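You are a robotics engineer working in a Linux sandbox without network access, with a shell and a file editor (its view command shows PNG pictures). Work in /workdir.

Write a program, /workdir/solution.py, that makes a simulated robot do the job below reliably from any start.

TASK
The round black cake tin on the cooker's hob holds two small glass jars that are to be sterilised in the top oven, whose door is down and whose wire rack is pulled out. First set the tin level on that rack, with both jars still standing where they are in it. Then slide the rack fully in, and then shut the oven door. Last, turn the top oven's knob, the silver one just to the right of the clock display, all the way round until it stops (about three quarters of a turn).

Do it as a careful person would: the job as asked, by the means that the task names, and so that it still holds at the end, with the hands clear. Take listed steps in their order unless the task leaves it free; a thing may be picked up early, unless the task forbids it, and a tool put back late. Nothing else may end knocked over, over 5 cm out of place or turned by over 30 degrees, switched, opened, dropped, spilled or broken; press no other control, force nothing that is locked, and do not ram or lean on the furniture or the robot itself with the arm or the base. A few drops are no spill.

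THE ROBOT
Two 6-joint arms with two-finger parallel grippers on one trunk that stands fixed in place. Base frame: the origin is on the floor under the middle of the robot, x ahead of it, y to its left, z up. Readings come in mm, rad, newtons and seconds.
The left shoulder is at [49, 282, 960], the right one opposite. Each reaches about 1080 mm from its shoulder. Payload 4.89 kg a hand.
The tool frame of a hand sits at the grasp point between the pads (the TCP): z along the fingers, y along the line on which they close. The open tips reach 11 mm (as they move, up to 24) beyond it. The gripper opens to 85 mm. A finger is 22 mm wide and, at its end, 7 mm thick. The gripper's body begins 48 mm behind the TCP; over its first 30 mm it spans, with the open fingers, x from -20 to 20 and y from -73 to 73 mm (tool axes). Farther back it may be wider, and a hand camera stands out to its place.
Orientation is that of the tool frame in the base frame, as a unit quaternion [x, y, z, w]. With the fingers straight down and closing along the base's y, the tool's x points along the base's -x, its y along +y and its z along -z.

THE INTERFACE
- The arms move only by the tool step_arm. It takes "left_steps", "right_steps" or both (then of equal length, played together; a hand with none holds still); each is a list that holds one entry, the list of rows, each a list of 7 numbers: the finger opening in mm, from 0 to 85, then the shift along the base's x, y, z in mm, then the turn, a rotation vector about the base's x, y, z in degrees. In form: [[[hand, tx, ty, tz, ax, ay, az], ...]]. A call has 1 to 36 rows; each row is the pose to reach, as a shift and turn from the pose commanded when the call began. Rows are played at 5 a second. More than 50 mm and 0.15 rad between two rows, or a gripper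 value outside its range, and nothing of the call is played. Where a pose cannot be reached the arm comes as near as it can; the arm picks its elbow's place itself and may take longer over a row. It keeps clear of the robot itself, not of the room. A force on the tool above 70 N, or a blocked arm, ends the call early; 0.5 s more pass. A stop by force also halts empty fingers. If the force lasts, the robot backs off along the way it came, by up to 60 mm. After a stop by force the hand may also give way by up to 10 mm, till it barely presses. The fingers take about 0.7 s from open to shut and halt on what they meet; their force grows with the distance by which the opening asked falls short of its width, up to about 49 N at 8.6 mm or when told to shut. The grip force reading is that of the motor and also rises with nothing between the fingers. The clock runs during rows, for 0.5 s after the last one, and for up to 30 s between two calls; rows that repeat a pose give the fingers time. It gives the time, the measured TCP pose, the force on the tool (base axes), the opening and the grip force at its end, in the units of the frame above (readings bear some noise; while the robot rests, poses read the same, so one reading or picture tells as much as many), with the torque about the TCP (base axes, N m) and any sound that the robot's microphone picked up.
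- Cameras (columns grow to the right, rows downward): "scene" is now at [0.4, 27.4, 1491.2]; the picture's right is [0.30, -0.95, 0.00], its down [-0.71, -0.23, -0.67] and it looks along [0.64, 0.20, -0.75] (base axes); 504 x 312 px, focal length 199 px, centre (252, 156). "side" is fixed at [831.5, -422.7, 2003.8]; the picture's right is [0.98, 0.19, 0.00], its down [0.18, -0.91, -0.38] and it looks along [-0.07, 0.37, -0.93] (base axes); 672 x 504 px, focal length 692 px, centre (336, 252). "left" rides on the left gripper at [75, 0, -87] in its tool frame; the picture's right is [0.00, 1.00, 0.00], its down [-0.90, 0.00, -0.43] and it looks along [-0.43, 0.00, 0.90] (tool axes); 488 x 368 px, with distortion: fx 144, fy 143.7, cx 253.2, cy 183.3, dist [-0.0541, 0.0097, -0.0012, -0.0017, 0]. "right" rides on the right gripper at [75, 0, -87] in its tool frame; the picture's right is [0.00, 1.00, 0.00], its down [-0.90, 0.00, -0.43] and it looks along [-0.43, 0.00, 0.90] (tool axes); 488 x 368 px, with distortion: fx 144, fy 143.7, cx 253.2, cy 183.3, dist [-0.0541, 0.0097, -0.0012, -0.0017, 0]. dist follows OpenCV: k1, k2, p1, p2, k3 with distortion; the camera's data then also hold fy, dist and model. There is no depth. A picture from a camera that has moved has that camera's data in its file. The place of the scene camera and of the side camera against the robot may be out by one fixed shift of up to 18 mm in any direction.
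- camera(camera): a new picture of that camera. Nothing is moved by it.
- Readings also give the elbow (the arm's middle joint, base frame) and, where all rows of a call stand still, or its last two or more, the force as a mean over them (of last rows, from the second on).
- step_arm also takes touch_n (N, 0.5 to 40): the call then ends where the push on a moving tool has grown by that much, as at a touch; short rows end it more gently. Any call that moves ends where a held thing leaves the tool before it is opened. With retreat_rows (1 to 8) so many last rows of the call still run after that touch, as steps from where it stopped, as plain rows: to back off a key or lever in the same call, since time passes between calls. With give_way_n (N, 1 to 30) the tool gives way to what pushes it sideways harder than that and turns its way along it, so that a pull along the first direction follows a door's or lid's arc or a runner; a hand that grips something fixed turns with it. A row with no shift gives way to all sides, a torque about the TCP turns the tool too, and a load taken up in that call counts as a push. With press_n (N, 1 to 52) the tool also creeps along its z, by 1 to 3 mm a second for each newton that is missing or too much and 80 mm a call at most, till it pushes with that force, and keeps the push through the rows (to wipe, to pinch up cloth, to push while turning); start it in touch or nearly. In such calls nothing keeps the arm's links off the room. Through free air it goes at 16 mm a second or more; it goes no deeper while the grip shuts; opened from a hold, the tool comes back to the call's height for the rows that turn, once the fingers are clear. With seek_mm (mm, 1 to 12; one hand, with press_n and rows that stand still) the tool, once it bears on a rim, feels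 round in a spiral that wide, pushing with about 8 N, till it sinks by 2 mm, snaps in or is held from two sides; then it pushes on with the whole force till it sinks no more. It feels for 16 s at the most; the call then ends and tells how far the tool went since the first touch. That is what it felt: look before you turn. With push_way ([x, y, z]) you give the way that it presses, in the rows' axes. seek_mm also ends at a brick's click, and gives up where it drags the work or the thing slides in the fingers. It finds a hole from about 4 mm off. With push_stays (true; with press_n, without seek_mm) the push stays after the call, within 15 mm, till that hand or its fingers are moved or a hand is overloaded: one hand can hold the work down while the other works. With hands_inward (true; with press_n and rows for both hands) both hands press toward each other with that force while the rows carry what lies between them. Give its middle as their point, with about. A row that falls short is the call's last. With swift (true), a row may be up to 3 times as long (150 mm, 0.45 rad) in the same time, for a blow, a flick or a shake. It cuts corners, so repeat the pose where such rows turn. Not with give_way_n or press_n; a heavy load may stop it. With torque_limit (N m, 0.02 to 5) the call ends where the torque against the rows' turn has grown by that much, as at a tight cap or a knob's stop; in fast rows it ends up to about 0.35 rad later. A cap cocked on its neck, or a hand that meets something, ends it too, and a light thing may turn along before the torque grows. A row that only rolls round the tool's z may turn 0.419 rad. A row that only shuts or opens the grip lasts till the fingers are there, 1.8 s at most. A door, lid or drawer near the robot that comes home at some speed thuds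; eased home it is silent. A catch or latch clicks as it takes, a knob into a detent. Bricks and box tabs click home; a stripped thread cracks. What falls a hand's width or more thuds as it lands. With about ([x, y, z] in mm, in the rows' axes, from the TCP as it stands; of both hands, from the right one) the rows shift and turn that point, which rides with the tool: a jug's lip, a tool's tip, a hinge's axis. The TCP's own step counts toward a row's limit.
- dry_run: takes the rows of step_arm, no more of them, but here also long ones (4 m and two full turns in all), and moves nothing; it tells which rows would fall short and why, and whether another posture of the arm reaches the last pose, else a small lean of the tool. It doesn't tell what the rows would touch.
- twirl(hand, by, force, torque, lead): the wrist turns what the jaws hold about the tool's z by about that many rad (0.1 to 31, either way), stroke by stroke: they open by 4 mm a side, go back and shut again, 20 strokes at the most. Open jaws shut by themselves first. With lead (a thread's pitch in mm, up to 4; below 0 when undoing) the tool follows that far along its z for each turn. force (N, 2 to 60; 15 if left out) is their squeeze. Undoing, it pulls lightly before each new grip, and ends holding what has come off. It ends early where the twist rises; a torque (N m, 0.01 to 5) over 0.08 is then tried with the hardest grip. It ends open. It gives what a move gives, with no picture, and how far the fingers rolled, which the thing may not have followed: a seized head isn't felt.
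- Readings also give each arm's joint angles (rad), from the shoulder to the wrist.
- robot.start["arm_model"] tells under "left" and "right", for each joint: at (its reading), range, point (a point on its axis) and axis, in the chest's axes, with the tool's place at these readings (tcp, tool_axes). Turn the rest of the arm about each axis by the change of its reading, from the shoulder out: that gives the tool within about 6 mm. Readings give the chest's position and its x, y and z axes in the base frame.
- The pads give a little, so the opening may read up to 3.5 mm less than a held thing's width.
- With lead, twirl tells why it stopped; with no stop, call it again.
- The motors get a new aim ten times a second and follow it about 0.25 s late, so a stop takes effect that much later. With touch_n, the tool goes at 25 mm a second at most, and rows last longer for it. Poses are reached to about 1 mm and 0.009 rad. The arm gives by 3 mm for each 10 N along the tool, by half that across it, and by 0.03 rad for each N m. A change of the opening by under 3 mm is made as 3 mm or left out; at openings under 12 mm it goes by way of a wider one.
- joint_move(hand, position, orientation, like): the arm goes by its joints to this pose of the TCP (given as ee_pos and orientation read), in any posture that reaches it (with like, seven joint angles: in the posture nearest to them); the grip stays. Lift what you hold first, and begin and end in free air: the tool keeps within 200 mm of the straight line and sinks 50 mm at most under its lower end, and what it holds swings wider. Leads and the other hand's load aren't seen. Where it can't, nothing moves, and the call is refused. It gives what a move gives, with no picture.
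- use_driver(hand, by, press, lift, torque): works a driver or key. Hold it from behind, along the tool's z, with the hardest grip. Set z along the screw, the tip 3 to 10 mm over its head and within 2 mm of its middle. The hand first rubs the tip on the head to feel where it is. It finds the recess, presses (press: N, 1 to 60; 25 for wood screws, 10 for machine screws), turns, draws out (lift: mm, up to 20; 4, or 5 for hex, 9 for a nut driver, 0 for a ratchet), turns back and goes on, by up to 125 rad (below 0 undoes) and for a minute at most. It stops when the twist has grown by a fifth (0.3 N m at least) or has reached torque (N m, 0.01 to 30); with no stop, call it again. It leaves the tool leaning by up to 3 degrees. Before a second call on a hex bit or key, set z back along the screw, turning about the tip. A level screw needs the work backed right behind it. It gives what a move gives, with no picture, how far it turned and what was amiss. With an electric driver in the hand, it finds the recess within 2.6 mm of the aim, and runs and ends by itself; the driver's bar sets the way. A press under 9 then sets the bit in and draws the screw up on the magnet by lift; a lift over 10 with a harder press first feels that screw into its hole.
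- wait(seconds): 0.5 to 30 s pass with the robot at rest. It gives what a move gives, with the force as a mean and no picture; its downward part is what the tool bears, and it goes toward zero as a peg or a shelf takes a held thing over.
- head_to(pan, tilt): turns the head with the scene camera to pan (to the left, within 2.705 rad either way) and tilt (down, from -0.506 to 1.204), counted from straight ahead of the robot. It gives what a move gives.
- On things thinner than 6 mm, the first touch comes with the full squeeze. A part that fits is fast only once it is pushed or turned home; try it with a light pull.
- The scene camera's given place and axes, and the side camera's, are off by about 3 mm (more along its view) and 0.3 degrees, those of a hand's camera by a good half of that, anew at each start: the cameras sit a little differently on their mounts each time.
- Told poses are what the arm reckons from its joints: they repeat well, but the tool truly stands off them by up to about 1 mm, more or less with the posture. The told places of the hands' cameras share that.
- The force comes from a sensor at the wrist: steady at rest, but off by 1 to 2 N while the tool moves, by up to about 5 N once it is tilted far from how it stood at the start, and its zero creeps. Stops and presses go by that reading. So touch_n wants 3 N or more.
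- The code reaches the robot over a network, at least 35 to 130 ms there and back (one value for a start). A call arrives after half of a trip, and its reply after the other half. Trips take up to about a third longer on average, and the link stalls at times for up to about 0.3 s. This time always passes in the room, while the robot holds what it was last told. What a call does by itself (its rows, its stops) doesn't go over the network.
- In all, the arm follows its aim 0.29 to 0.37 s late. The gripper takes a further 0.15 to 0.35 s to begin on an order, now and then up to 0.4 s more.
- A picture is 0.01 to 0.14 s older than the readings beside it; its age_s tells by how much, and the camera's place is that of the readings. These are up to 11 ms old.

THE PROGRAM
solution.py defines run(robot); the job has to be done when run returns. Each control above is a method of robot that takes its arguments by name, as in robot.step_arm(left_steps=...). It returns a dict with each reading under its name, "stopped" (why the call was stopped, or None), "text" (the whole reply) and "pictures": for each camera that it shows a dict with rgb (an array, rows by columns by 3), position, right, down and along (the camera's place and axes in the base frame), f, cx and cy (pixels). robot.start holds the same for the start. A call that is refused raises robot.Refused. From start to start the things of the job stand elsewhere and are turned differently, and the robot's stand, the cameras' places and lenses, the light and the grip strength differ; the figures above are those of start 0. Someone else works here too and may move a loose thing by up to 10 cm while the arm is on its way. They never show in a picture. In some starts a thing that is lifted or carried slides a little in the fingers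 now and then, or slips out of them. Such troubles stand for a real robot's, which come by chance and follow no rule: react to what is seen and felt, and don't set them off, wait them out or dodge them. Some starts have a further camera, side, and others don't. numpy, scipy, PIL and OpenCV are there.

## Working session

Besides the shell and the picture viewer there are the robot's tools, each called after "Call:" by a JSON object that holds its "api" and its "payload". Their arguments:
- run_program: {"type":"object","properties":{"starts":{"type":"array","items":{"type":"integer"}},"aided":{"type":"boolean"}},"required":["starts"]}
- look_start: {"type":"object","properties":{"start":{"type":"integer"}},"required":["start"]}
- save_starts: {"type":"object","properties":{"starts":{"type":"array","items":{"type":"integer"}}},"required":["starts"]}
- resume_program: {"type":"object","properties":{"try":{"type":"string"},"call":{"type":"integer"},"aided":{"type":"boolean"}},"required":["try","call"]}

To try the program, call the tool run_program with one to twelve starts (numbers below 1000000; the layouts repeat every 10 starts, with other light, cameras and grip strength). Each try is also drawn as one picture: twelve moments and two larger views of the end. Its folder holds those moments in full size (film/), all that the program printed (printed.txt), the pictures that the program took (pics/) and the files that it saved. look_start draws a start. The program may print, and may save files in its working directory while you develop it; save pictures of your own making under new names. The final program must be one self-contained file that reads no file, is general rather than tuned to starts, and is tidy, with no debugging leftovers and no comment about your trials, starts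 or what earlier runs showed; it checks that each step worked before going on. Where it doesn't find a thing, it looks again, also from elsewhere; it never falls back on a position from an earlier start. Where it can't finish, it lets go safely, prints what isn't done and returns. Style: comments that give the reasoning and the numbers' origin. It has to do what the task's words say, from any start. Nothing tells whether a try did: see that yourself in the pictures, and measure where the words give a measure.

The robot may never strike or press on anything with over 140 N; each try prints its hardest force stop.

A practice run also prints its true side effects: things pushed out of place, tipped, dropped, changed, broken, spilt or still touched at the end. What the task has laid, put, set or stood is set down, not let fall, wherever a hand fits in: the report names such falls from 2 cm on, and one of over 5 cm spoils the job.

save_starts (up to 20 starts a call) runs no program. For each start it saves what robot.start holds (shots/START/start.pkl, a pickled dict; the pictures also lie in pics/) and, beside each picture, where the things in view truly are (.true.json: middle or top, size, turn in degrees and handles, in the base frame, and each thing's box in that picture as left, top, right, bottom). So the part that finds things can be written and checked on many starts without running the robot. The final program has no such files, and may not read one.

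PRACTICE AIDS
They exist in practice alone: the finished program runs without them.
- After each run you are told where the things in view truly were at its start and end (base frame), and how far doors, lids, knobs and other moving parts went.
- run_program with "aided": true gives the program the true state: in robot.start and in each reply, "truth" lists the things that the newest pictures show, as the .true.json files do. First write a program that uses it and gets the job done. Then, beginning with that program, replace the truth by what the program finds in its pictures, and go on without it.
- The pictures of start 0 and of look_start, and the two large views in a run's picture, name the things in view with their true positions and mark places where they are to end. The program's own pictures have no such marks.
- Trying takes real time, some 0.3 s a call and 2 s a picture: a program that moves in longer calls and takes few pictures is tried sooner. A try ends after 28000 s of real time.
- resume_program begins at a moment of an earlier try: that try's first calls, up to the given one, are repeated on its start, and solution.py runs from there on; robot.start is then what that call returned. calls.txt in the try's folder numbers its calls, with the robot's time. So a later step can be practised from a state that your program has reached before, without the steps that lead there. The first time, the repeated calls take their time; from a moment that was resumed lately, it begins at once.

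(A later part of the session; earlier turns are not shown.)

```bash
cd /workdir; ls; ls src; cat src/a_core.py
```

```text
data.py
e1.py
ex1.py
ex2.py
ex3.py
ex4.py
kin.py
lib0.py
log.txt
mont.py
off2.py
offl.py
p1.py
p2.py
p3.py
pics
plan0.py
runs
shots
solution.py
src
start0
summ.py
t1.py
t2.py
tl.py
tv1.py
tv10.py
tv2.py
tv3.py
tv4.py
tv5.py
tv6.py
tv7.py
tv8.py
tv9.py
v
vis.py
a_core.py
b_see.py
c_steps.py
dbg.py
import itertools

import cv2
import numpy as np
from scipy.ndimage import map_coordinates
from scipy.optimize import minimize
from scipy.spatial.transform import Rotation

UP = np.array([0.0, 0.0, 1.0])

# ---------------------------------------------------------------------------
# The cooker, measured on it. Its frame has the origin on the floor under the
# middle of the door's hinge; d points into the oven, l to the left, z up (mm).
# ---------------------------------------------------------------------------
HOB_Z = 911
KNOB_Z, KNOB_D, KNOB_RADIUS = 842, -28, 16.5
KNOB_LS = (245, 175, 105, 35, -175, -245)
OVEN_KNOB_L = -175                  # the first knob to the right of the clock
KNOB_TURN = np.radians(280)
CLOCK = (0, -68, 846)
HINGE_Z, DOOR_LENGTH, DOOR_HALF_WIDTH = 552, 234, 281
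RACK_Z, RACK_TRAVEL = 607, 260      # the middle of its wires; their top is 3 mm higher
RACK_FRONT_D, RACK_HALF_WIDTH = -208, 235
RACK_HANDLE_D, RACK_HANDLE_HALF_WIDTH = -236, 80
TIN_RADIUS, TIN_HEIGHT = 104.5, 75


class Failed(Exception):
    """A step could not be done; the message says why."""


def unit(v):
    return np.asarray(v, float) / np.linalg.norm(v)


def turn(axis, angle):
    return Rotation.from_rotvec(unit(axis) * angle).as_matrix()


def heading(degrees):
    return np.array([np.cos(np.radians(degrees)), np.sin(np.radians(degrees)), 0.0])


def polyline(points, step=45):
    """Points along a chain of straight lines, at most step apart."""
    points = np.asarray(points, float)
    legs = [np.linspace(a, b, int(np.linalg.norm(b - a) / step) + 1, endpoint=False)
            for a, b in zip(points[:-1], points[1:])]
    return np.vstack(legs + [points[-1]])


class Cooker:
    """Where the cooker stands, and how its moving parts stand."""

    def __init__(self, x, y, yaw):
        self.place(x, y, yaw)
        self.door = 2.0         # degrees above level: 2 is down, 90 is shut
        self.rack_in = 0.0      # mm that the rack has been pushed in
        self.tin = None         # middle of the tin's foot, in the cooker's frame

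    def place(self, x, y, yaw):
        self.pose = np.array([x, y, yaw], float)
        self.origin, self.axes = np.array([x, y, 0.0]), turn(UP, yaw)

    def to_base(self, points):
        return np.asarray(points, float) @ self.axes.T + self.origin

    def from_base(self, points):
        return (np.asarray(points, float) - self.origin) @ self.axes

    def tool(self, pitch, yaw=0, roll=0):
        """Tool axes that face the cooker, pitch degrees below level; at roll 0 the camera is underneath."""
        pitched = turn([0, 1, 0], np.radians(90 + pitch))
        return self.axes @ turn(UP, np.radians(yaw)) @ pitched @ turn(UP, np.radians(roll))


# ---------------------------------------------------------------------------
# Kinematics. The lengths and ranges are those of robot.start["arm_model"],
# turned back to zero readings; the left arm is the right one's mirror image.
# ---------------------------------------------------------------------------
SHOULDER = np.array([60.0, -420.0, 960.0])
UPPER_ARM, FOREARM, WRIST_SIDE, WRIST_LINK, HAND = 425, 392, 134, 100, 242
LIMITS = np.radians([[-170, 170], [-95, 112], [2, 164], [-66, 273], [-170, 170], [-175, 175]])
MIRROR = {"right": np.ones(3), "left": np.array([1.0, -1.0, 1.0])}


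def inverse(side, points, axes, flipped):
    """Joint angles for tool poses (NaN where out of reach), with the wrist plain or flipped."""
    points = np.atleast_2d(points) * MIRROR[side]
    axes = np.broadcast_to(axes, (len(points), 3, 3))
    x, z = axes[:, :, 0] * MIRROR[side], axes[:, :, 2] * MIRROR[side]
    wrist = points - HAND * z - SHOULDER
    with np.errstate(invalid="ignore", divide="ignore"):
        pan = np.arctan2(wrist[:, 1], wrist[:, 0]) - np.arcsin(WRIST_SIDE / np.hypot(*wrist[:, :2].T))
        out = np.stack([np.cos(pan), np.sin(pan), 0 * pan], 1)
        across = np.cross(UP, out)
        bend = np.arccos((z * across).sum(1)) * (-1 if flipped else 1)
        link = np.cross(z, across) / np.sin(bend)[:, None]
        end = wrist - WRIST_LINK * link
        reach, rise = (end * out).sum(1), end[:, 2]
        elbow = np.arccos((reach ** 2 + rise ** 2 - UPPER_ARM ** 2 - FOREARM ** 2) / (2 * UPPER_ARM * FOREARM))
        lift = np.arctan2(reach, rise) - np.arctan2(FOREARM * np.sin(elbow), UPPER_ARM + FOREARM * np.cos(elbow))
        pitch = lift + elbow + np.arctan2(link[:, 2], (link * out).sum(1))
        middle = LIMITS[3].mean()
        pitch = (pitch - middle + np.pi) % (2 * np.pi) + middle - np.pi
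        roll = np.arctan2((np.cross(x, link) * z).sum(1), -(link * x).sum(1))
    return np.stack([pan, lift, elbow, pitch, bend, roll], 1)


def forward(side, joints):
    """Tool poses for joint angles, and balls (middles, radii by part) that fill the arm's shape."""
    pan, lift, elbow, pitch, bend, roll = np.atleast_2d(joints).T[:, :, None]
    out = np.hstack([np.cos(pan), np.sin(pan), 0 * pan])
    across = np.cross(UP, out)
    knee = SHOULDER + UPPER_ARM * (np.sin(lift) * out + np.cos(lift) * UP)
    end = knee + FOREARM * (np.sin(lift + elbow) * out + np.cos(lift + elbow) * UP)
    link = np.cos(pitch - lift - elbow) * out + np.sin(pitch - lift - elbow) * UP
    z = np.cos(bend) * across - np.sin(bend) * np.cross(link, across)
    x = -np.cos(roll) * link - np.sin(roll) * np.cross(z, link)
    root, knee, end, across, link, x, z = (v * MIRROR[side] for v in (SHOULDER + 0 * z, knee, end, across, link, x, z))
    y = np.cross(z, x)
    wrist = end + WRIST_SIDE * across + WRIST_LINK * link
    tcp = wrist + HAND * z

    def tube(a, b, count, radius):
        return [(a + (b - a) * t, radius) for t in np.linspace(0, 1, count)]

    parts = {
        "root": [(root, 62), (root - 100 * UP, 70)],
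        "upper": tube(root + 138 * across, knee + 138 * across, 8, 56) + tube(knee, knee + 70 * across, 2, 58),
        "fore": tube(knee + 7 * across, end + 7 * across, 9, 43)[1:],
        "wrist": (tube(end - 15 * across, end + 70 * across, 2, 43) + tube(wrist - 115 * link, wrist - 50 * link, 2, 42)
                  + tube(wrist - 20 * z, wrist + 65 * z, 3, 43)),
        "hand": (tube(tcp - 135 * z, tcp - 95 * z, 2, 42) + tube(tcp - 60 * z - 50 * y, tcp - 60 * z + 50 * y, 3, 22)
                 + [(tcp + 75 * x - 92 * z, 30)]),
        "fingers": tube(tcp - 40 * y, tcp + 40 * y, 3, 20),
    }
    balls = {name: (np.stack([c for c, _ in part], 1), np.array([r for _, r in part], float))
             for name, part in parts.items()}
    return tcp, np.stack([x, y, z], 2), balls


def box_distance(points, low, high):
    outside = np.maximum(np.array(low) - points, points - np.array(high))
    return np.linalg.norm(np.maximum(outside, 0), axis=-1) + np.minimum(outside.max(-1), 0)


def gather(balls, names):
    return (np.concatenate([balls[n][0] for n in names], 1), np.concatenate([balls[n][1] for n in names]))


def gap_between(one, other):
    (a, ra), (b, rb) = one, other
    return (np.linalg.norm(a[:, :, None] - b[:, None], axis=-1) - ra[:, None] - rb).min((1, 2))


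def joint_room(joints):
    """Degrees left to the nearest joint stop, stretched elbow or straight wrist along a tool path."""
    if np.isnan(joints).any() or np.abs(np.diff(joints, axis=0)).max(initial=0) > 1:
        return -np.inf
    stops = np.minimum(joints - LIMITS[:, 0], LIMITS[:, 1] - joints).min()
    return np.degrees(min(stops, joints[:, 2].min() - 0.15, np.abs(joints[:, 4]).min() - 0.2))


class Arm:
    """One arm: its readings, its clearance from the room, and its moves."""

    def __init__(self, rig, side):
        self.rig, self.side = rig, side
        self.grip = 85.0

    def read(self, name):
        return np.array(self.rig.reply[f"{self.side}_{name}"], float)

    @property
    def position(self):
        return self.read("ee_pos")

    @property
    def axes(self):
        return Rotation.from_quat(self.read("orientation")).as_matrix()

    @property
    def joints(self):
        return np.delete(self.read("joint angles"), 2)      # the third reading is no joint on this arm

    @property
    def flipped(self):
        return self.joints[4] < 0

    @property
    def other(self):
        return self.rig.arms["left" if self.side == "right" else "right"]

    def clearance(self, joints, working=False, door=None, rack_in=None, with_other=True):
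        """For each posture, the least gap (mm) to the kitchen and the robot. Working fingers may touch."""
        cooker = self.rig.cooker
        balls = forward(self.side, joints)[2]
        moving = ["upper", "fore", "wrist", "hand"] + ([] if working else ["fingers"])
        middles, radii = gather(balls, moving)
        gaps = [box_distance(middles, (-200, -540, 760), (165, 540, 800)),      # the plate under the arms
                box_distance(middles, (-90, -90, 0), (90, 90, 1560))]           # the trunk and the head
        if cooker is not None:
            p = cooker.from_base(middles)
            rack_in = cooker.rack_in if rack_in is None else rack_in
            gaps += [box_distance(p, low, high) for low, high in (
                ((-12, -300, 790), (700, 300, HOB_Z)),                          # control panel and hob
                ((-32, -263, 825), (0, 263, 860)),                              # knobs
                ((0, -300, 0), (700, 300, 560)),                                # lower oven
                ((-35, 300, 0), (700, 3000, HOB_Z)),                            # cupboards with their handles
                ((-35, -3000, 0), (700, -300, HOB_Z)),
                ((0, 245, 0), (700, 300, HOB_Z)),                               # the oven's side walls
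                ((0, -300, 0), (700, -245, HOB_Z)),
                ((180, 420, 0), (700, 3000, 1250)),                             # things kept on the worktop
                ((-3000, -3000, 0), (-1100, -150, 2200)),                       # fridge and tall cupboard opposite
                ((RACK_HANDLE_D - 4 + rack_in, -240, 600), (450, 240, 612)))]   # rack
            angle = np.radians(np.reshape(cooker.door if door is None else door, (-1, 1)))
            d, up = p[..., 0], p[..., 2] - HINGE_Z
            on_door = np.stack([up * np.sin(angle) - d * np.cos(angle), p[..., 1],
                                d * np.sin(angle) + up * np.cos(angle)], -1)
            gaps += [box_distance(on_door, (0, -DOOR_HALF_WIDTH, -12), (DOOR_LENGTH, DOOR_HALF_WIDTH, 12)),
                     box_distance(on_door, (184, -250, -55), (204, 250, 0))]    # its handle
            if cooker.tin is not None and not working:
                gaps.append(box_distance(p - cooker.tin, (-TIN_RADIUS, -TIN_RADIUS, 0),
                                         (TIN_RADIUS, TIN_RADIUS, TIN_HEIGHT)))
        gaps = [(np.min(gaps, 0) - radii).min(1),
                gap_between(gather(balls, ["root", "upper"]), gather(balls, ["wrist", "hand", "fingers"])),
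                gap_between(balls["fore"], gather(balls, ["hand", "fingers"]))]
        if with_other:
            others = forward(self.other.side, self.other.joints)[2]
            gaps.append(gap_between((middles, radii), gather(others, others)))
        return np.min(gaps, 0)

    def rate(self, points, axes, flipped, **state):
        """How comfortable a tool path is: its least gap in mm, with a degree of joint room counted as 2 mm."""
        joints = inverse(self.side, points, axes, flipped)
        room = 2 * joint_room(joints)
        return min(room, self.clearance(joints, **state).min()) if room > 0 else -np.inf

    def play(self, rows, **options):
        rows = [[float(v) for v in row] for row in rows]
        return self.rig.call("step_arm", **{f"{self.side}_steps": [rows]}, **options)

    def follow(self, points, axes=None, **options):
        """Plays one row for each pose; returns why it stopped early, or None."""
        axes = np.broadcast_to(self.axes if axes is None else axes, (len(points), 3, 3))
        for first in range(0, len(points), 35):
            here, held = self.position, self.axes
            rows = [[self.grip, *(p - here), *Rotation.from_matrix(r @ held.T).as_rotvec(degrees=True)]
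                    for p, r in zip(points[first:first + 35], axes[first:first + 35])]
            stopped = self.play(rows + rows[-1:], **options)["stopped"]
            if stopped:
                return stopped
        return None

    def move(self, point, axes=None, step=35, ease=False, **options):
        """A straight move, step mm a row; with ease it speeds up and slows down gradually."""
        here, held = self.position, self.axes
        twist = Rotation.from_matrix((held if axes is None else axes) @ held.T).as_rotvec()
        count = max(np.linalg.norm(point - here) / step, np.linalg.norm(twist) / 0.12)
        t = np.linspace(0, 1, int(count * (np.pi / 2 if ease else 1)) + 2)[1:, None]
        if ease:
            t = (1 - np.cos(np.pi * t)) / 2
        return self.follow(here + t * (point - here), Rotation.from_rotvec(t * twist).as_matrix() @ held, **options)

        self.grip = opening
        self.play([[opening, 0, 0, 0, 0, 0, 0]] * 2)

    def route(self, goal):
        """Postures that lead to the goal through free air: straight in joint space, else round by via postures."""
        start = self.joints
        ends = self.clearance(np.array([start, goal]))

        def free(a, b):
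            path = np.linspace(a, b, int(np.abs(b - a).max() / 0.04) + 2)
            # 45 mm are kept, but less close to an end that itself has less.
            need = np.minimum(45, np.minimum(ends[0] - 3 + 40 * np.abs(path - start).max(1),
                                             ends[1] - 3 + 40 * np.abs(path - goal).max(1)))
            return (self.clearance(path[::4]) > need[::4]).all() and (self.clearance(path) > need).all()

        def length(path):
            return np.linalg.norm(np.diff(path, axis=0) * (3, 3, 2, 1, 1, 0.3), axis=1).sum()

        if free(start, goal):
            return [goal]
        chance = np.random.default_rng(0)
        vias = start + (goal - start) * chance.random((1500, 1))
        vias += chance.normal(size=vias.shape) * chance.random((1500, 1)) * (0.5, 0.6, 0.6, 1.2, 1.2, 0.8)
        # Only the space ahead of the robot has been seen, so the upper arm does not lean far back.
        vias = vias[((vias > LIMITS[:, 0] + 0.1) & (vias < LIMITS[:, 1] - 0.1)).all(1) & (vias[:, 1] > -0.6)]
        vias = sorted(vias[self.clearance(vias) > 55], key=lambda v: length([start, v, goal]))[:250]
        early, late = [], []
        for via in vias:
            from_start, to_goal = free(start, via), free(via, goal)
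            if from_start and to_goal:
                return [via, goal]
            early += [via] * bool(from_start)
            late += [via] * bool(to_goal)
        for a, b in sorted(itertools.product(early, late), key=lambda ab: length([start, *ab, goal]))[:300]:
            if free(a, b):
                return [a, b, goal]
        raise Failed(f"the {self.side} arm has no free way to its next place")

    def travel_to_joints(self, goal):
        """Goes along the route in short legs, so that joint_move has no room to choose a way of its own."""
        for via in self.route(goal):
            start = self.joints
            legs = int(np.abs((via - start) * (1, 1, 1, 1, 1, 0.3)).max() / 0.7) + 1
            for joints in np.linspace(start, via, legs + 1)[1:]:
                point, axes, _ = forward(self.side, joints)
                reply = self.rig.call("joint_move", hand=self.side, position=point[0].tolist(),
                                      orientation=Rotation.from_matrix(axes[0]).as_quat().tolist(),
                                      like=np.insert(joints, 2, 0).tolist())
                if reply["stopped"]:
                    raise Failed(f"the {self.side} arm was stopped on its way: {reply['stopped']}")

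    def travel(self, point, axes, flipped):
        self.travel_to_joints(inverse(self.side, point, axes, flipped)[0])


class Rig:
    """The robot with its newest readings, and the cooker once it has been found."""

    def __init__(self, robot):
        self.robot, self.reply, self.cooker = robot, robot.start, None
        self.arms = {side: Arm(self, side) for side in ("left", "right")}

    def call(self, control, **arguments):
        self.reply = getattr(self.robot, control)(**arguments)
        return self.reply

    def picture(self, camera):
        return self.robot.camera(camera=camera)["pictures"][camera]
```

```bash
cd /workdir; cat src/b_see.py
```

```text
# ---------------------------------------------------------------------------
# Seeing. Known shapes are laid over a picture and shifted till they fit it.
# ---------------------------------------------------------------------------
def lens(picture):
    # cx and cy count from the picture's corner, half a pixel before the middle of the first pixel.
    matrix = np.array([[picture["f"], 0, picture["cx"] - 0.5],
                       [0, picture.get("fy", picture["f"]), picture["cy"] - 0.5], [0, 0, 1]])
    axes = np.array([picture["right"], picture["down"], picture["along"]], float)
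    return matrix, np.array(picture.get("dist", np.zeros(5)), float), axes


def project(picture, points):
    """The column and row at which points (base frame) show; far outside the picture if they do not."""
    matrix, (k1, k2, p1, p2, k3), axes = lens(picture)
    local = (np.asarray(points, float) - picture["position"]) @ axes.T
    x, y = np.moveaxis(local[..., :2] / np.maximum(local[..., 2:], 1e-3), -1, 0)
    r2 = x * x + y * y
    gain = 1 + r2 * (k1 + r2 * (k2 + r2 * k3))
    bent = np.stack([x * gain + 2 * p1 * x * y + p2 * (r2 + 2 * x * x),
                     y * gain + p1 * (r2 + 2 * y * y) + 2 * p2 * x * y], -1)
    return np.where(((local[..., 2] > 1) & (r2 < 6))[..., None], bent * np.diag(matrix)[:2] + matrix[:2, 2], -1000)


def rays(picture, pixels):
    matrix, distortion, axes = lens(picture)
    flat = cv2.undistortPoints(np.reshape(pixels, (-1, 1, 2)).astype(float), matrix, distortion)[:, 0]
    return flat @ axes[:2] + axes[2]


def sample(image, picture, points):
    """The image's values where the points show; NaN outside it."""
    column, row = np.moveaxis(project(picture, points), -1, 0)
    return map_coordinates(image, [row, column], order=1, cval=np.nan)


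def blurred(image, pixels):
    return cv2.GaussianBlur(image, (0, 0), pixels)


def whiteness(picture):
    """Bare metal is bright in all three colours, wood and tiles are not. The logarithm evens out the light."""
    return np.log(picture["rgb"].min(2).astype(np.float32) + 25)


def climb(score, start, steps):
    """The nearest maximum of a score; steps gives the size of the first moves."""
    start = np.asarray(start, float)
    result = minimize(lambda v: -score(v), start, method="Nelder-Mead",
                      options=dict(initial_simplex=np.vstack([start, start + np.diag(steps)]), xatol=0.02, fatol=1e-4))
    return result.x, -result.fun


def knob_marks():
    """For each knob: five points on its face, and four on the black panel round it."""
    cross = np.array([(0, 1, 0), (0, -1, 0), (0, 0, 1), (0, 0, -1)])
    middles = np.array([(KNOB_D, l, KNOB_Z) for l in KNOB_LS])[:, None]
    return middles + 10 * np.vstack([cross, (0, 0, 0)]), middles + 27 * cross


def rack_marks(rack_in=0):
    """Points on the rack's front bar, side bars and handle, each with two points 9 mm beside the wire."""
    wires = [((RACK_FRONT_D, -215), (RACK_FRONT_D, 215)), ((RACK_HANDLE_D, -65), (RACK_HANDLE_D, 65))]
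    for way in (1, -1):
        wires += [((RACK_FRONT_D + 20, way * RACK_HALF_WIDTH), (-30, way * RACK_HALF_WIDTH))]
    on, beside = [], []
    for a, b in wires:
        points = polyline([(a[0] + rack_in, a[1], RACK_Z), (b[0] + rack_in, b[1], RACK_Z)], 14)[:, None]
        on.append(points)
        beside.append(points + np.outer((9, -9), np.cross(UP, unit(points[-1, 0] - points[0, 0]))))
    return np.vstack(on), np.vstack(beside)


def contrast(image, picture, poses, marks):
    """For each pose (x, y, yaw) of the cooker: by how much its marks are brighter than what is round them."""
    poses = np.atleast_2d(poses)
    turns = Rotation.from_rotvec(np.outer(poses[:, 2], UP)).as_matrix()
    origins = (poses * (1, 1, 0))[:, None, None]
    on, beside = (sample(image, picture, np.einsum("pij,mnj->pmni", turns, m) + origins) for m in marks)
    return np.nan_to_num(on.mean(2) - (beside.mean(2) + beside.max(2)) / 2).mean(1)


def see_cooker(picture):
    """The cooker's pose (x, y, yaw) in a picture of its front, or None.

    Any bright spot at the knobs' height may be a knob. The row of four and two knobs, with the
    clock in the gap, fits in one place only; the rack's wires then sharpen the fit.
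    """
    white = whiteness(picture)
    spots = blurred(white, 2) - blurred(white, 5)
    rows, columns = np.nonzero(spots == cv2.dilate(spots, np.ones((5, 5))))
    ways = rays(picture, np.c_[columns, rows][np.argsort(-spots[rows, columns])])
    places = picture["position"] + ways * (KNOB_Z - picture["position"][2]) / np.minimum(ways[:, 2:], -1e-6)
    poses = []
    for place in places[np.linalg.norm(places - picture["position"], axis=1) < 1700][:120]:
        sight = place - picture["position"]
        for yaw in np.arctan2(sight[1], sight[0]) + np.radians(np.arange(-76, 77, 2)):
            poses += [(*(place - turn(UP, yaw) @ (KNOB_D, l, 0))[:2], yaw) for l in (175, 105, 35)]
    if not poses:
        return None
    soft, sharp, knobs, rack = blurred(white, 1.2), blurred(white, 0.6), knob_marks(), rack_marks()
    pose = poses[np.argmax(contrast(soft, picture, poses, knobs))]
    pose, _ = climb(lambda p: contrast(soft, picture, p, knobs)[0], pose, (5, 5, 0.02))
    # The wires are too thin to be climbed to from afar, so a grid of nearby poses comes first.
    near = pose + np.array(list(itertools.product(range(-12, 13, 3), range(-12, 13, 3), np.arange(-3, 4) * 0.008)))

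    def fit(p):
        return contrast(soft, picture, p, knobs) + 2 * contrast(sharp, picture, p, rack)

    pose, _ = climb(lambda p: fit(p)[0], near[np.argmax(fit(near))], (2, 2, 0.005))
    return pose, contrast(soft, picture, pose, knobs)[0], contrast(sharp, picture, pose, rack)[0]


def edge_field(picture, pixels):
    """How the edges run at each pixel, as a complex number of twice their angle and of size up to 1.

    Twice the angle, because the tin is lighter than the hob but darker than the window's glare on it.
    """
    shades = blurred(np.log(picture["rgb"].astype(np.float32) + 20), pixels)
    down, right = np.gradient(shades, axis=(0, 1))
    slope = (right + 1j * down) * pixels
    field = -(slope ** 2).mean(2) / ((np.abs(slope) ** 2).mean(2) + 0.05 ** 2)
    if "dist" in picture:
        # A hand's own fingers fill the bottom of its picture, in a wedge up to their tips.
        rows, columns = np.indices(field.shape)
        field[rows > np.maximum(188, 165 + 0.62 * np.abs(columns - picture["cx"]))] = np.nan
    return field


def along_edges(field, picture, rings):
    """For each closed ring of points (base frame): how well it follows edges, 0 for not at all, 1 at best."""
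    pixels = project(picture, rings) @ (1, 1j)
    ways = np.roll(pixels, -1, -1) - np.roll(pixels, 1, -1)
    found = map_coordinates(field, [pixels.imag, pixels.real], order=1, cval=np.nan)
    agreement = (found * np.exp(-2j * np.angle(ways))).real
    # A ring that mostly does not show must not win on a short arc.
    return np.nansum(agreement, -1) / np.maximum(np.isfinite(agreement).sum(-1), 0.45 * rings.shape[-2])


# The outer edge of the tin's rolled rim, and the edge where the roll meets the wall inside.
RIM, INNER_RIM = (np.array([radius * heading(a) + height * UP for a in range(0, 360, 4)])
                  for radius, height in ((TIN_RADIUS, TIN_HEIGHT), (97.5, TIN_HEIGHT - 5.5)))


def tin_fit(field, picture, feet, leans=np.eye(3)):
    """How well tins with these feet (base frame), leaning by these rotations, fit the picture's edges."""
    outer, inner = (along_edges(field, picture, np.asarray(feet)[..., None, :] + ring @ np.swapaxes(leans, -1, -2))
                    for ring in (RIM, INNER_RIM))
    return (2 * outer + inner) / 3


def grid(*ranges):
    return np.stack(np.meshgrid(*ranges), -1).reshape(-1, len(ranges))


def see_tin(picture, near, reach):
    """The middle of the tin's foot (base frame), within reach of near and at its height; or None."""
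    offsets = np.arange(-reach, reach + 1, 5)
    feet = near + grid(offsets, offsets, [0])
    scores = along_edges(edge_field(picture, 1.8), picture, feet[:, None] + RIM)
    field = edge_field(picture, 1.0)
    found = []
    for _ in range(3):
        foot = feet[np.argmax(scores)]
        scores[np.linalg.norm(feet - foot, axis=1) < 25] = -1
        # The height is left a little free, for the camera sits some mm off its told place.
        close = foot + grid(*[np.arange(-12, 13, 2)] * 2, np.arange(-6, 7, 2))

        def fit(p):
            return tin_fit(field, picture, p) - 0.0005 * (p[..., 2] - near[2]) ** 2

        found.append(climb(fit, close[np.argmax(fit(close))], (1, 1, 1)))
    found.sort(key=lambda f: -f[1])
    return found[0][0], found[0][1], [f[1] for f in found if np.linalg.norm(f[0]-found[0][0])>20][:1]


def see_tin_in_hand(picture, foot, pivot):
    """The held tin's foot and lean. It would stand level at foot, but can sink and swing about the pivot."""
    def pose(v):
        leans = Rotation.from_rotvec(np.radians(v[..., :3]) * (1, 1, 0)).as_matrix()
        return pivot + leans @ (foot - pivot) - v[..., 2:] * UP, leans

    def fit(v):
        return tin_fit(field, picture, *pose(v))

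    field = edge_field(picture, 1.5)
    swings = np.arange(-12, 12.1, 1.2)
    guesses = grid(swings, swings, np.arange(-6, 40, 2))
    best, score = climb(fit, guesses[np.argmax(fit(guesses))], (0.5, 0.5, 1))
    return pose(best), best, score
```

```bash
cd /workdir; cat src/c_steps.py; cat src/dbg.py; cat off2.py
```

```text
# ---------------------------------------------------------------------------
# The steps
# ---------------------------------------------------------------------------
PARKED = np.radians([-25, -20, 110, 90, 90, 0])     # drawn back over the plate, fingers down at 1.1 m
RIM_RADIUS = 99.5
GRASPS = ((0, 30, 2), (20, 29, 2), (30, 27, 2), (40, 22, 4), (48, 17, 6), (55, 12, 9))
CARRY_D, SET_DOWN_D = -165, -50


def rim_grasp(azimuth, grasp, way, camera_side):
    tilt, depth, lean = grasp
    radial = heading(azimuth)
    along = np.cross(UP, radial)
    z = turn(radial, np.radians(way * tilt)) @ -UP
    y = camera_side * radial
    axes = turn(along, np.radians(lean)) @ np.column_stack([np.cross(y, z), y, z])
    return RIM_RADIUS * radial + (TIN_HEIGHT - depth) * UP, axes


def plan_carry(rig):
    cooker = rig.cooker
    best = None
    for arm, flipped, grasp, azimuth, way, camera_side in itertools.product(
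            rig.arms.values(), (False, True), GRASPS, range(0, 360, 15), (1, -1), (1, -1)):
        offset, axes = rim_grasp(azimuth, grasp, way, camera_side)
        if grasp[0] == 0 and way < 0 or grasp[0] > 20 and axes[2, 0] < 0:
            continue
        if abs(np.sin(np.radians(azimuth))) > 0.88:
            continue
        pick = cooker.tin + offset + np.array([-60 * axes[:, 2], [0, 0, 0], [0, 0, 35]])
        rating = arm.rate(cooker.to_base(pick), cooker.axes @ axes, flipped, working=True, with_other=False)
        if rating < 0:
            continue
        for spin, l in itertools.product((0, -25, 25), (0, -70, 70)):
            spun = turn(UP, np.radians(spin))
            shares = np.linspace(0, 1, 5)
            spins = Rotation.from_rotvec(np.outer(shares, UP) * np.radians(spin)).as_matrix()
            across = np.linspace(cooker.tin + 35 * UP + offset, (CARRY_D, l, HOB_Z + 35) + spun @ offset, 5)
            down = polyline([(CARRY_D, l, HOB_Z + 35), (CARRY_D, l, RACK_Z + 25),
                             (SET_DOWN_D, l, RACK_Z + 25), (SET_DOWN_D, l, RACK_Z)], 110) + spun @ offset
            path = np.vstack([across, down[1:], down[-1] - 60 * spun @ axes[:, 2]])
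            tools = cooker.axes @ np.vstack([spins, [spun] * len(down)]) @ axes
            both = min(rating, arm.rate(cooker.to_base(path), tools, flipped, working=True, with_other=False))
            score = min(both, 30) - 0.3 * max(grasp[0] - 30, 0) - 0.05 * grasp[0] - 0.1 * abs(spin) - 0.03 * abs(l) + 0.02 * both - 2 * flipped
            if both > 0 and (best is None or score > best[0]):
                best = (score, arm, flipped, offset, axes, spun, l, (both, grasp, azimuth, way, camera_side, spin, l))
    if best is None:
        raise Failed("no hand reaches both the tin and the rack")
    say('carry', best[1].side, best[2], best[-1])
    return best[1:-1]


def go(arm, point, axes=None, **options):
    stopped = arm.move(point, axes, **options)
    if stopped or np.linalg.norm(arm.position - point) > 6:
        raise Failed(f"the {arm.side} hand did not get where it should: {stopped}")


def move_tin(rig):
    cooker = rig.cooker
    arm, flipped, offset, axes, spun, l = plan_carry(rig)
    tool = cooker.axes @ axes
    grasp = cooker.to_base(cooker.tin + offset)
    arm.set_grip(26)
    arm.travel(grasp - 60 * tool[:, 2], tool, flipped); log(arm, 'pre'); shot(rig, arm.side, 'pregrasp')
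    arm.move(grasp, step=5, touch_n=5); log(arm, 'in')
    arm.set_grip(0); log(arm, 'grip')
    go(arm, grasp + 35 * UP, step=6, ease=True); log(arm, 'lift'); shot(rig, arm.side, 'lifted')
    cooker.tin = None
    tool, offset = cooker.axes @ spun @ axes, spun @ offset
    for foot in ((CARRY_D, l, HOB_Z + 35), (CARRY_D, l, RACK_Z + 25), (SET_DOWN_D, l, RACK_Z + 25)):
        go(arm, cooker.to_base(foot + offset), tool, step=25, ease=True); log(arm, 'carry'); shot(rig, arm.side, 'carry')
    arm.move(cooker.to_base((SET_DOWN_D, l, RACK_Z - 8) + offset), step=2.5, touch_n=5); log(arm, 'down')
    arm.set_grip(26); log(arm, 'open')
    go(arm, arm.position - 60 * tool[:, 2], step=10); log(arm, 'out'); shot(rig, arm.side, 'placed')
    cooker.tin = np.array([SET_DOWN_D, l, RACK_Z + 3])
    return arm


def best_of(options):
    options = sorted(options, key=lambda o: -o[0])
    if options[0][0] < 0:
        raise Failed("out of reach")
    return options[0]


def rack_pose(cooker, depth, l, first_pitch, last_pitch, roll):
    tool = cooker.tool(first_pitch + (last_pitch - first_pitch) * min(depth / RACK_TRAVEL, 1), 0, roll)
    return cooker.to_base((RACK_HANDLE_D + depth, l, RACK_Z + 1)) - 10 * tool[:, 2], tool


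def poses(pose, cooker, stages, way):
    return tuple(map(np.array, zip(*[pose(cooker, stage, *way) for stage in stages])))


def push_rack(rig):
    cooker = rig.cooker
    options = []
    arm = rig.arms['right']
    for flipped, *way in itertools.product((False, True), (0, -45, 45), (50, 65, 80), (40, 50), (90, -90)):
        points, axes = poses(rack_pose, cooker, np.linspace(0, 260, 7), way)
        points, axes = np.vstack([points[0] - 50 * axes[0, :, 2], points]), np.vstack([axes[:1], axes])
        rating = arm.rate(points, axes, flipped, working=True, rack_in=500, with_other=False)
        options.append((min(rating, 25) - 0.1 * (way[1] - way[2]) - 0.02 * abs(way[0]) + 0.05 * rating, rating, flipped, way))
    _, rating, flipped, way = best_of(options)
    say('rack', arm.side, flipped, rating, way)
    arm.other.travel_to_joints(PARKED)
    arm.set_grip(20)
    grasp, tool = rack_pose(cooker, 0, *way)
    arm.travel(grasp - 50 * tool[:, 2], tool, flipped); log(arm, 'pre'); shot(rig, arm.side, 'rackpre')
    arm.move(grasp, step=5, touch_n=5); log(arm, 'in')
    arm.set_grip(0); log(arm, 'grip')
    for a, b in ((0, 20), (20, 120), (120, 245)):
        arm.follow(*poses(rack_pose, cooker, np.linspace(a, b, 12)[1:], way)); log(arm, 'push')
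    arm.move(arm.position + 30 * cooker.axes[:, 0], step=2, touch_n=15); log(arm, 'home')
    arm.set_grip(20); log(arm, 'open')
    go(arm, arm.position - 30 * arm.axes[:, 2], step=10)
    cooker.rack_in, cooker.tin = RACK_TRAVEL, None
    go(arm, arm.position - 120 * cooker.axes[:, 0]); log(arm, 'out'); shot(rig, arm.side, 'rackin')
    go(arm, arm.position - 190 * cooker.axes[:, 0] + 20 * UP); log(arm, 'out2')


def door_pose(cooker, angle, l, roll, first_pitch):
    pitch = first_pitch + (36 - first_pitch) * angle / 90
    tool = cooker.tool(pitch, 0, roll)
    a = np.radians(angle)
    radius, out = 219 + 4 * angle / 90, 11 + max(0, 15 * np.tan(np.radians(pitch - angle)))
    corner = cooker.to_base((-radius * np.cos(a) - out * np.sin(a), l, HINGE_Z + radius * np.sin(a) - out * np.cos(a)))
    return corner - 24 * tool[:, 2] - 11 * tool[:, 0] * np.sign(tool[2, 0]), tool


def shut_door(rig):
    cooker = rig.cooker
    options = []
    angles = np.linspace(-2, 90, 10)
    arm = rig.arms['right']
    for flipped, *way in itertools.product((False, True), (0, -110, 110, -220, 220), (0, 180), (25, 35)):
        points, axes = poses(door_pose, cooker, angles, way)
        points, axes = np.vstack([points[0] - 60 * axes[0, :, 2], points]), np.vstack([axes[:1], axes])
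        rating = arm.rate(points, axes, flipped, working=True, door=np.r_[2, 2, angles[1:]], with_other=False)
        options.append((min(rating, 25) + 5 * (flipped == arm.flipped) - 0.01 * abs(way[0]) + 0.05 * rating, rating, flipped, way))
    _, rating, flipped, way = best_of(options)
    say('door', arm.side, flipped, rating, way)
    arm.set_grip(0)
    point, tool = door_pose(cooker, -2, *way)
    arm.travel(point - 60 * tool[:, 2], tool, flipped); log(arm, 'pre'); shot(rig, arm.side, 'doorpre')
    arm.move(point, step=5, touch_n=4); log(arm, 'in')
    arm.follow(*poses(door_pose, cooker, np.linspace(-2, 85, 35), way)); log(arm, 'door')
    arm.move(arm.position + 40 * cooker.axes[:, 0], step=2, touch_n=25); log(arm, 'home')
    go(arm, arm.position - 70 * arm.axes[:, 2], step=10); log(arm, 'out'); shot(rig, arm.side, 'doorshut')
    cooker.door = 90


def turn_knob(rig):
    cooker = rig.cooker
    knob = cooker.to_base((KNOB_D, OVEN_KNOB_L, KNOB_Z))
    inward = cooker.axes[:, 0]
    arm = rig.arms['right']
    tool = cooker.tool(0)
    flipped = arm.flipped
    if joint_room(inverse(arm.side, [knob - 60 * inward, knob], tool, flipped) * (1, 1, 1, 1, 1, 0)) < 8:
        flipped = not flipped
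    joints = inverse(arm.side, knob - 60 * inward, tool, flipped)[0]
    joints[5] = np.radians(30)
    arm.set_grip(50)
    arm.travel_to_joints(joints); log(arm, 'pre'); shot(rig, arm.side, 'knobA')
    arm.play([[50, 0, 0, 0, *(-inward * a)] for a in np.arange(1, 10) * 20]); log(arm, 'pre'); shot(rig, arm.side, 'knobB'); shot(rig, 'scene', 'shut')
    arm.move(knob - 8 * inward, step=5, touch_n=5); log(arm, 'in')
    arm.set_grip(0); log(arm, 'grip')
    r = arm.play([[0, 0, 0, 0, *(inward * a)] for a in np.arange(1, 27) * 10], torque_limit=0.3); log(arm, 'turn')
    r = arm.play([[0, 0, 0, 0, *(inward * a)] for a in np.arange(1, 21) * 2.5], torque_limit=0.3); log(arm, 'turn')
    arm.set_grip(50); log(arm, 'open')
    go(arm, knob - 60 * inward, step=15); log(arm, 'out'); shot(rig, arm.side, 'knobC')


def view(arm, point, pitch):
    cooker = arm.rig.cooker
    options = []
    for back, l, yaw in itertools.product((0, 40, -30), (0, 70, -70, 140), (0, -25, 25)):
        pose = cooker.to_base(np.add(point, (-back, l, 0))), cooker.tool(pitch, yaw)
        rating = arm.rate(*pose, False)
        options.append((min(rating, 40) - 0.1 * abs(back) - 0.05 * abs(l) - 0.2 * abs(yaw), pose, (rating, back, l, yaw)))
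    best = best_of(options); say('view', best[2])
    arm.travel(*best[1], False)
    rig = arm.rig; rig.call('wait', seconds=0.5)


def run(robot):
    rig = Rig(robot)
    for arm in rig.arms.values():
        arm.travel_to_joints(PARKED)
    rig.call('head_to', pan=-0.25, tilt=0.75)
    rig.cooker = true_cooker(robot.start['truth'])
    shot(rig, 'scene', 'head'); shot(rig, 'right', 'parkR'); shot(rig, 'left', 'parkL')
    arm = rig.arms['right']
    view(arm, (-230, 0, 1020), 55); shot(rig, 'right', 'survey')
    view(arm, (-130, -60, 1220), 48); shot(rig, 'right', 'hob')
    arm.travel_to_joints(PARKED)
    move_tin(rig)
    push_rack(rig)
    shut_door(rig)
    turn_knob(rig)

import time as _time
np.set_printoptions(precision=2,suppress=True,linewidth=200)
_LOG=open('log.txt','w')
def say(*a): print(*a,file=_LOG,flush=True)
def log(arm,tag=''):
    r=arm.rig.reply; c=arm.rig.cooker
    A=c.axes if c else np.eye(3)
    extra=[l[:60] for l in r['text'].split('\n') if not l.startswith(('left','right','chest','head','time'))]
    say(tag,'t',r['time'],'p',(c.from_base(arm.position) if c else arm.position).round(1),'F',(arm.read('wrist_force')@A).round(1),'T',arm.read('torque')@A,'o',arm.read('opening'),'g',arm.read('grip_force'),'q',np.degrees(arm.joints).round().astype(int).tolist(),extra or '')
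def truth(rig,cam='side',names=('cake tin','yoghurt jar')):
    th=rig.robot.camera(camera=cam).get('truth',[]); out={}; s=[]
    for t in th:
        if t['name'] in names and 'centre' in t:
            out.setdefault(t['name'],t)
            s.append(f"{t['name'][-4:]} {rig.cooker.from_base(t['centre']).round().astype(int).tolist()} "+' '.join(f'{k}={t[k]}' for k in ('tilt','now') if k in t))
    say('      ',' | '.join(s))
    return out
def true_cooker(things):
    for t in things:
        if t['name']=='top oven door':
            a=t['axis']; yaw=np.round(np.arctan2(a[0],-a[1])/(np.pi/4))*np.pi/4
            c=Cooker(*t['pivot'][:2],yaw)
    for t in things:
        if t['name']=='cake tin': c.tin=c.from_base(t['centre'])*[1,1,0]+[0,0,HOB_Z]
    return c
import pickle as _pickle
_SHOTS=[]
def shot(rig,cam,tag):
    r=rig.robot.camera(camera=cam); pic=r['pictures'][cam]; th=r.get('truth',[])
    _SHOTS.append(dict(tag=tag,cam=cam,pic=pic,truth=th,cooker=None if rig.cooker is None else rig.cooker.pose.copy(),reply={k:v for k,v in rig.reply.items() if k not in('pictures','truth','text')}))
    _pickle.dump(_SHOTS,open('shots.pkl','wb'))
    if th and rig.cooker is not None:
        say('      ',tag,' | '.join(f"{t['name'][-4:]} {rig.cooker.from_base(t['centre']).round().astype(int).tolist()} "+' '.join(f'{k}={t[k]}' for k in ('tilt','now') if k in t) for t in th if 'centre' in t and t['name'] in ('cake tin','yoghurt jar','top oven door','top oven rack','top oven knob')))
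    return pic
import pickle,json,time,sys
exec(open('solution.py').read())
say=print
class Fake: pass
def mk(s):
    r=Fake(); r.start=pickle.load(open(f'shots/{s}/start.pkl','rb'))
    th=sum([json.load(open(f'shots/{s}/pics/000_{c}.true.json'))['things'] for c in ['side','scene']],[])
    rig=Rig(r); rig.cooker=true_cooker(th); return rig
```

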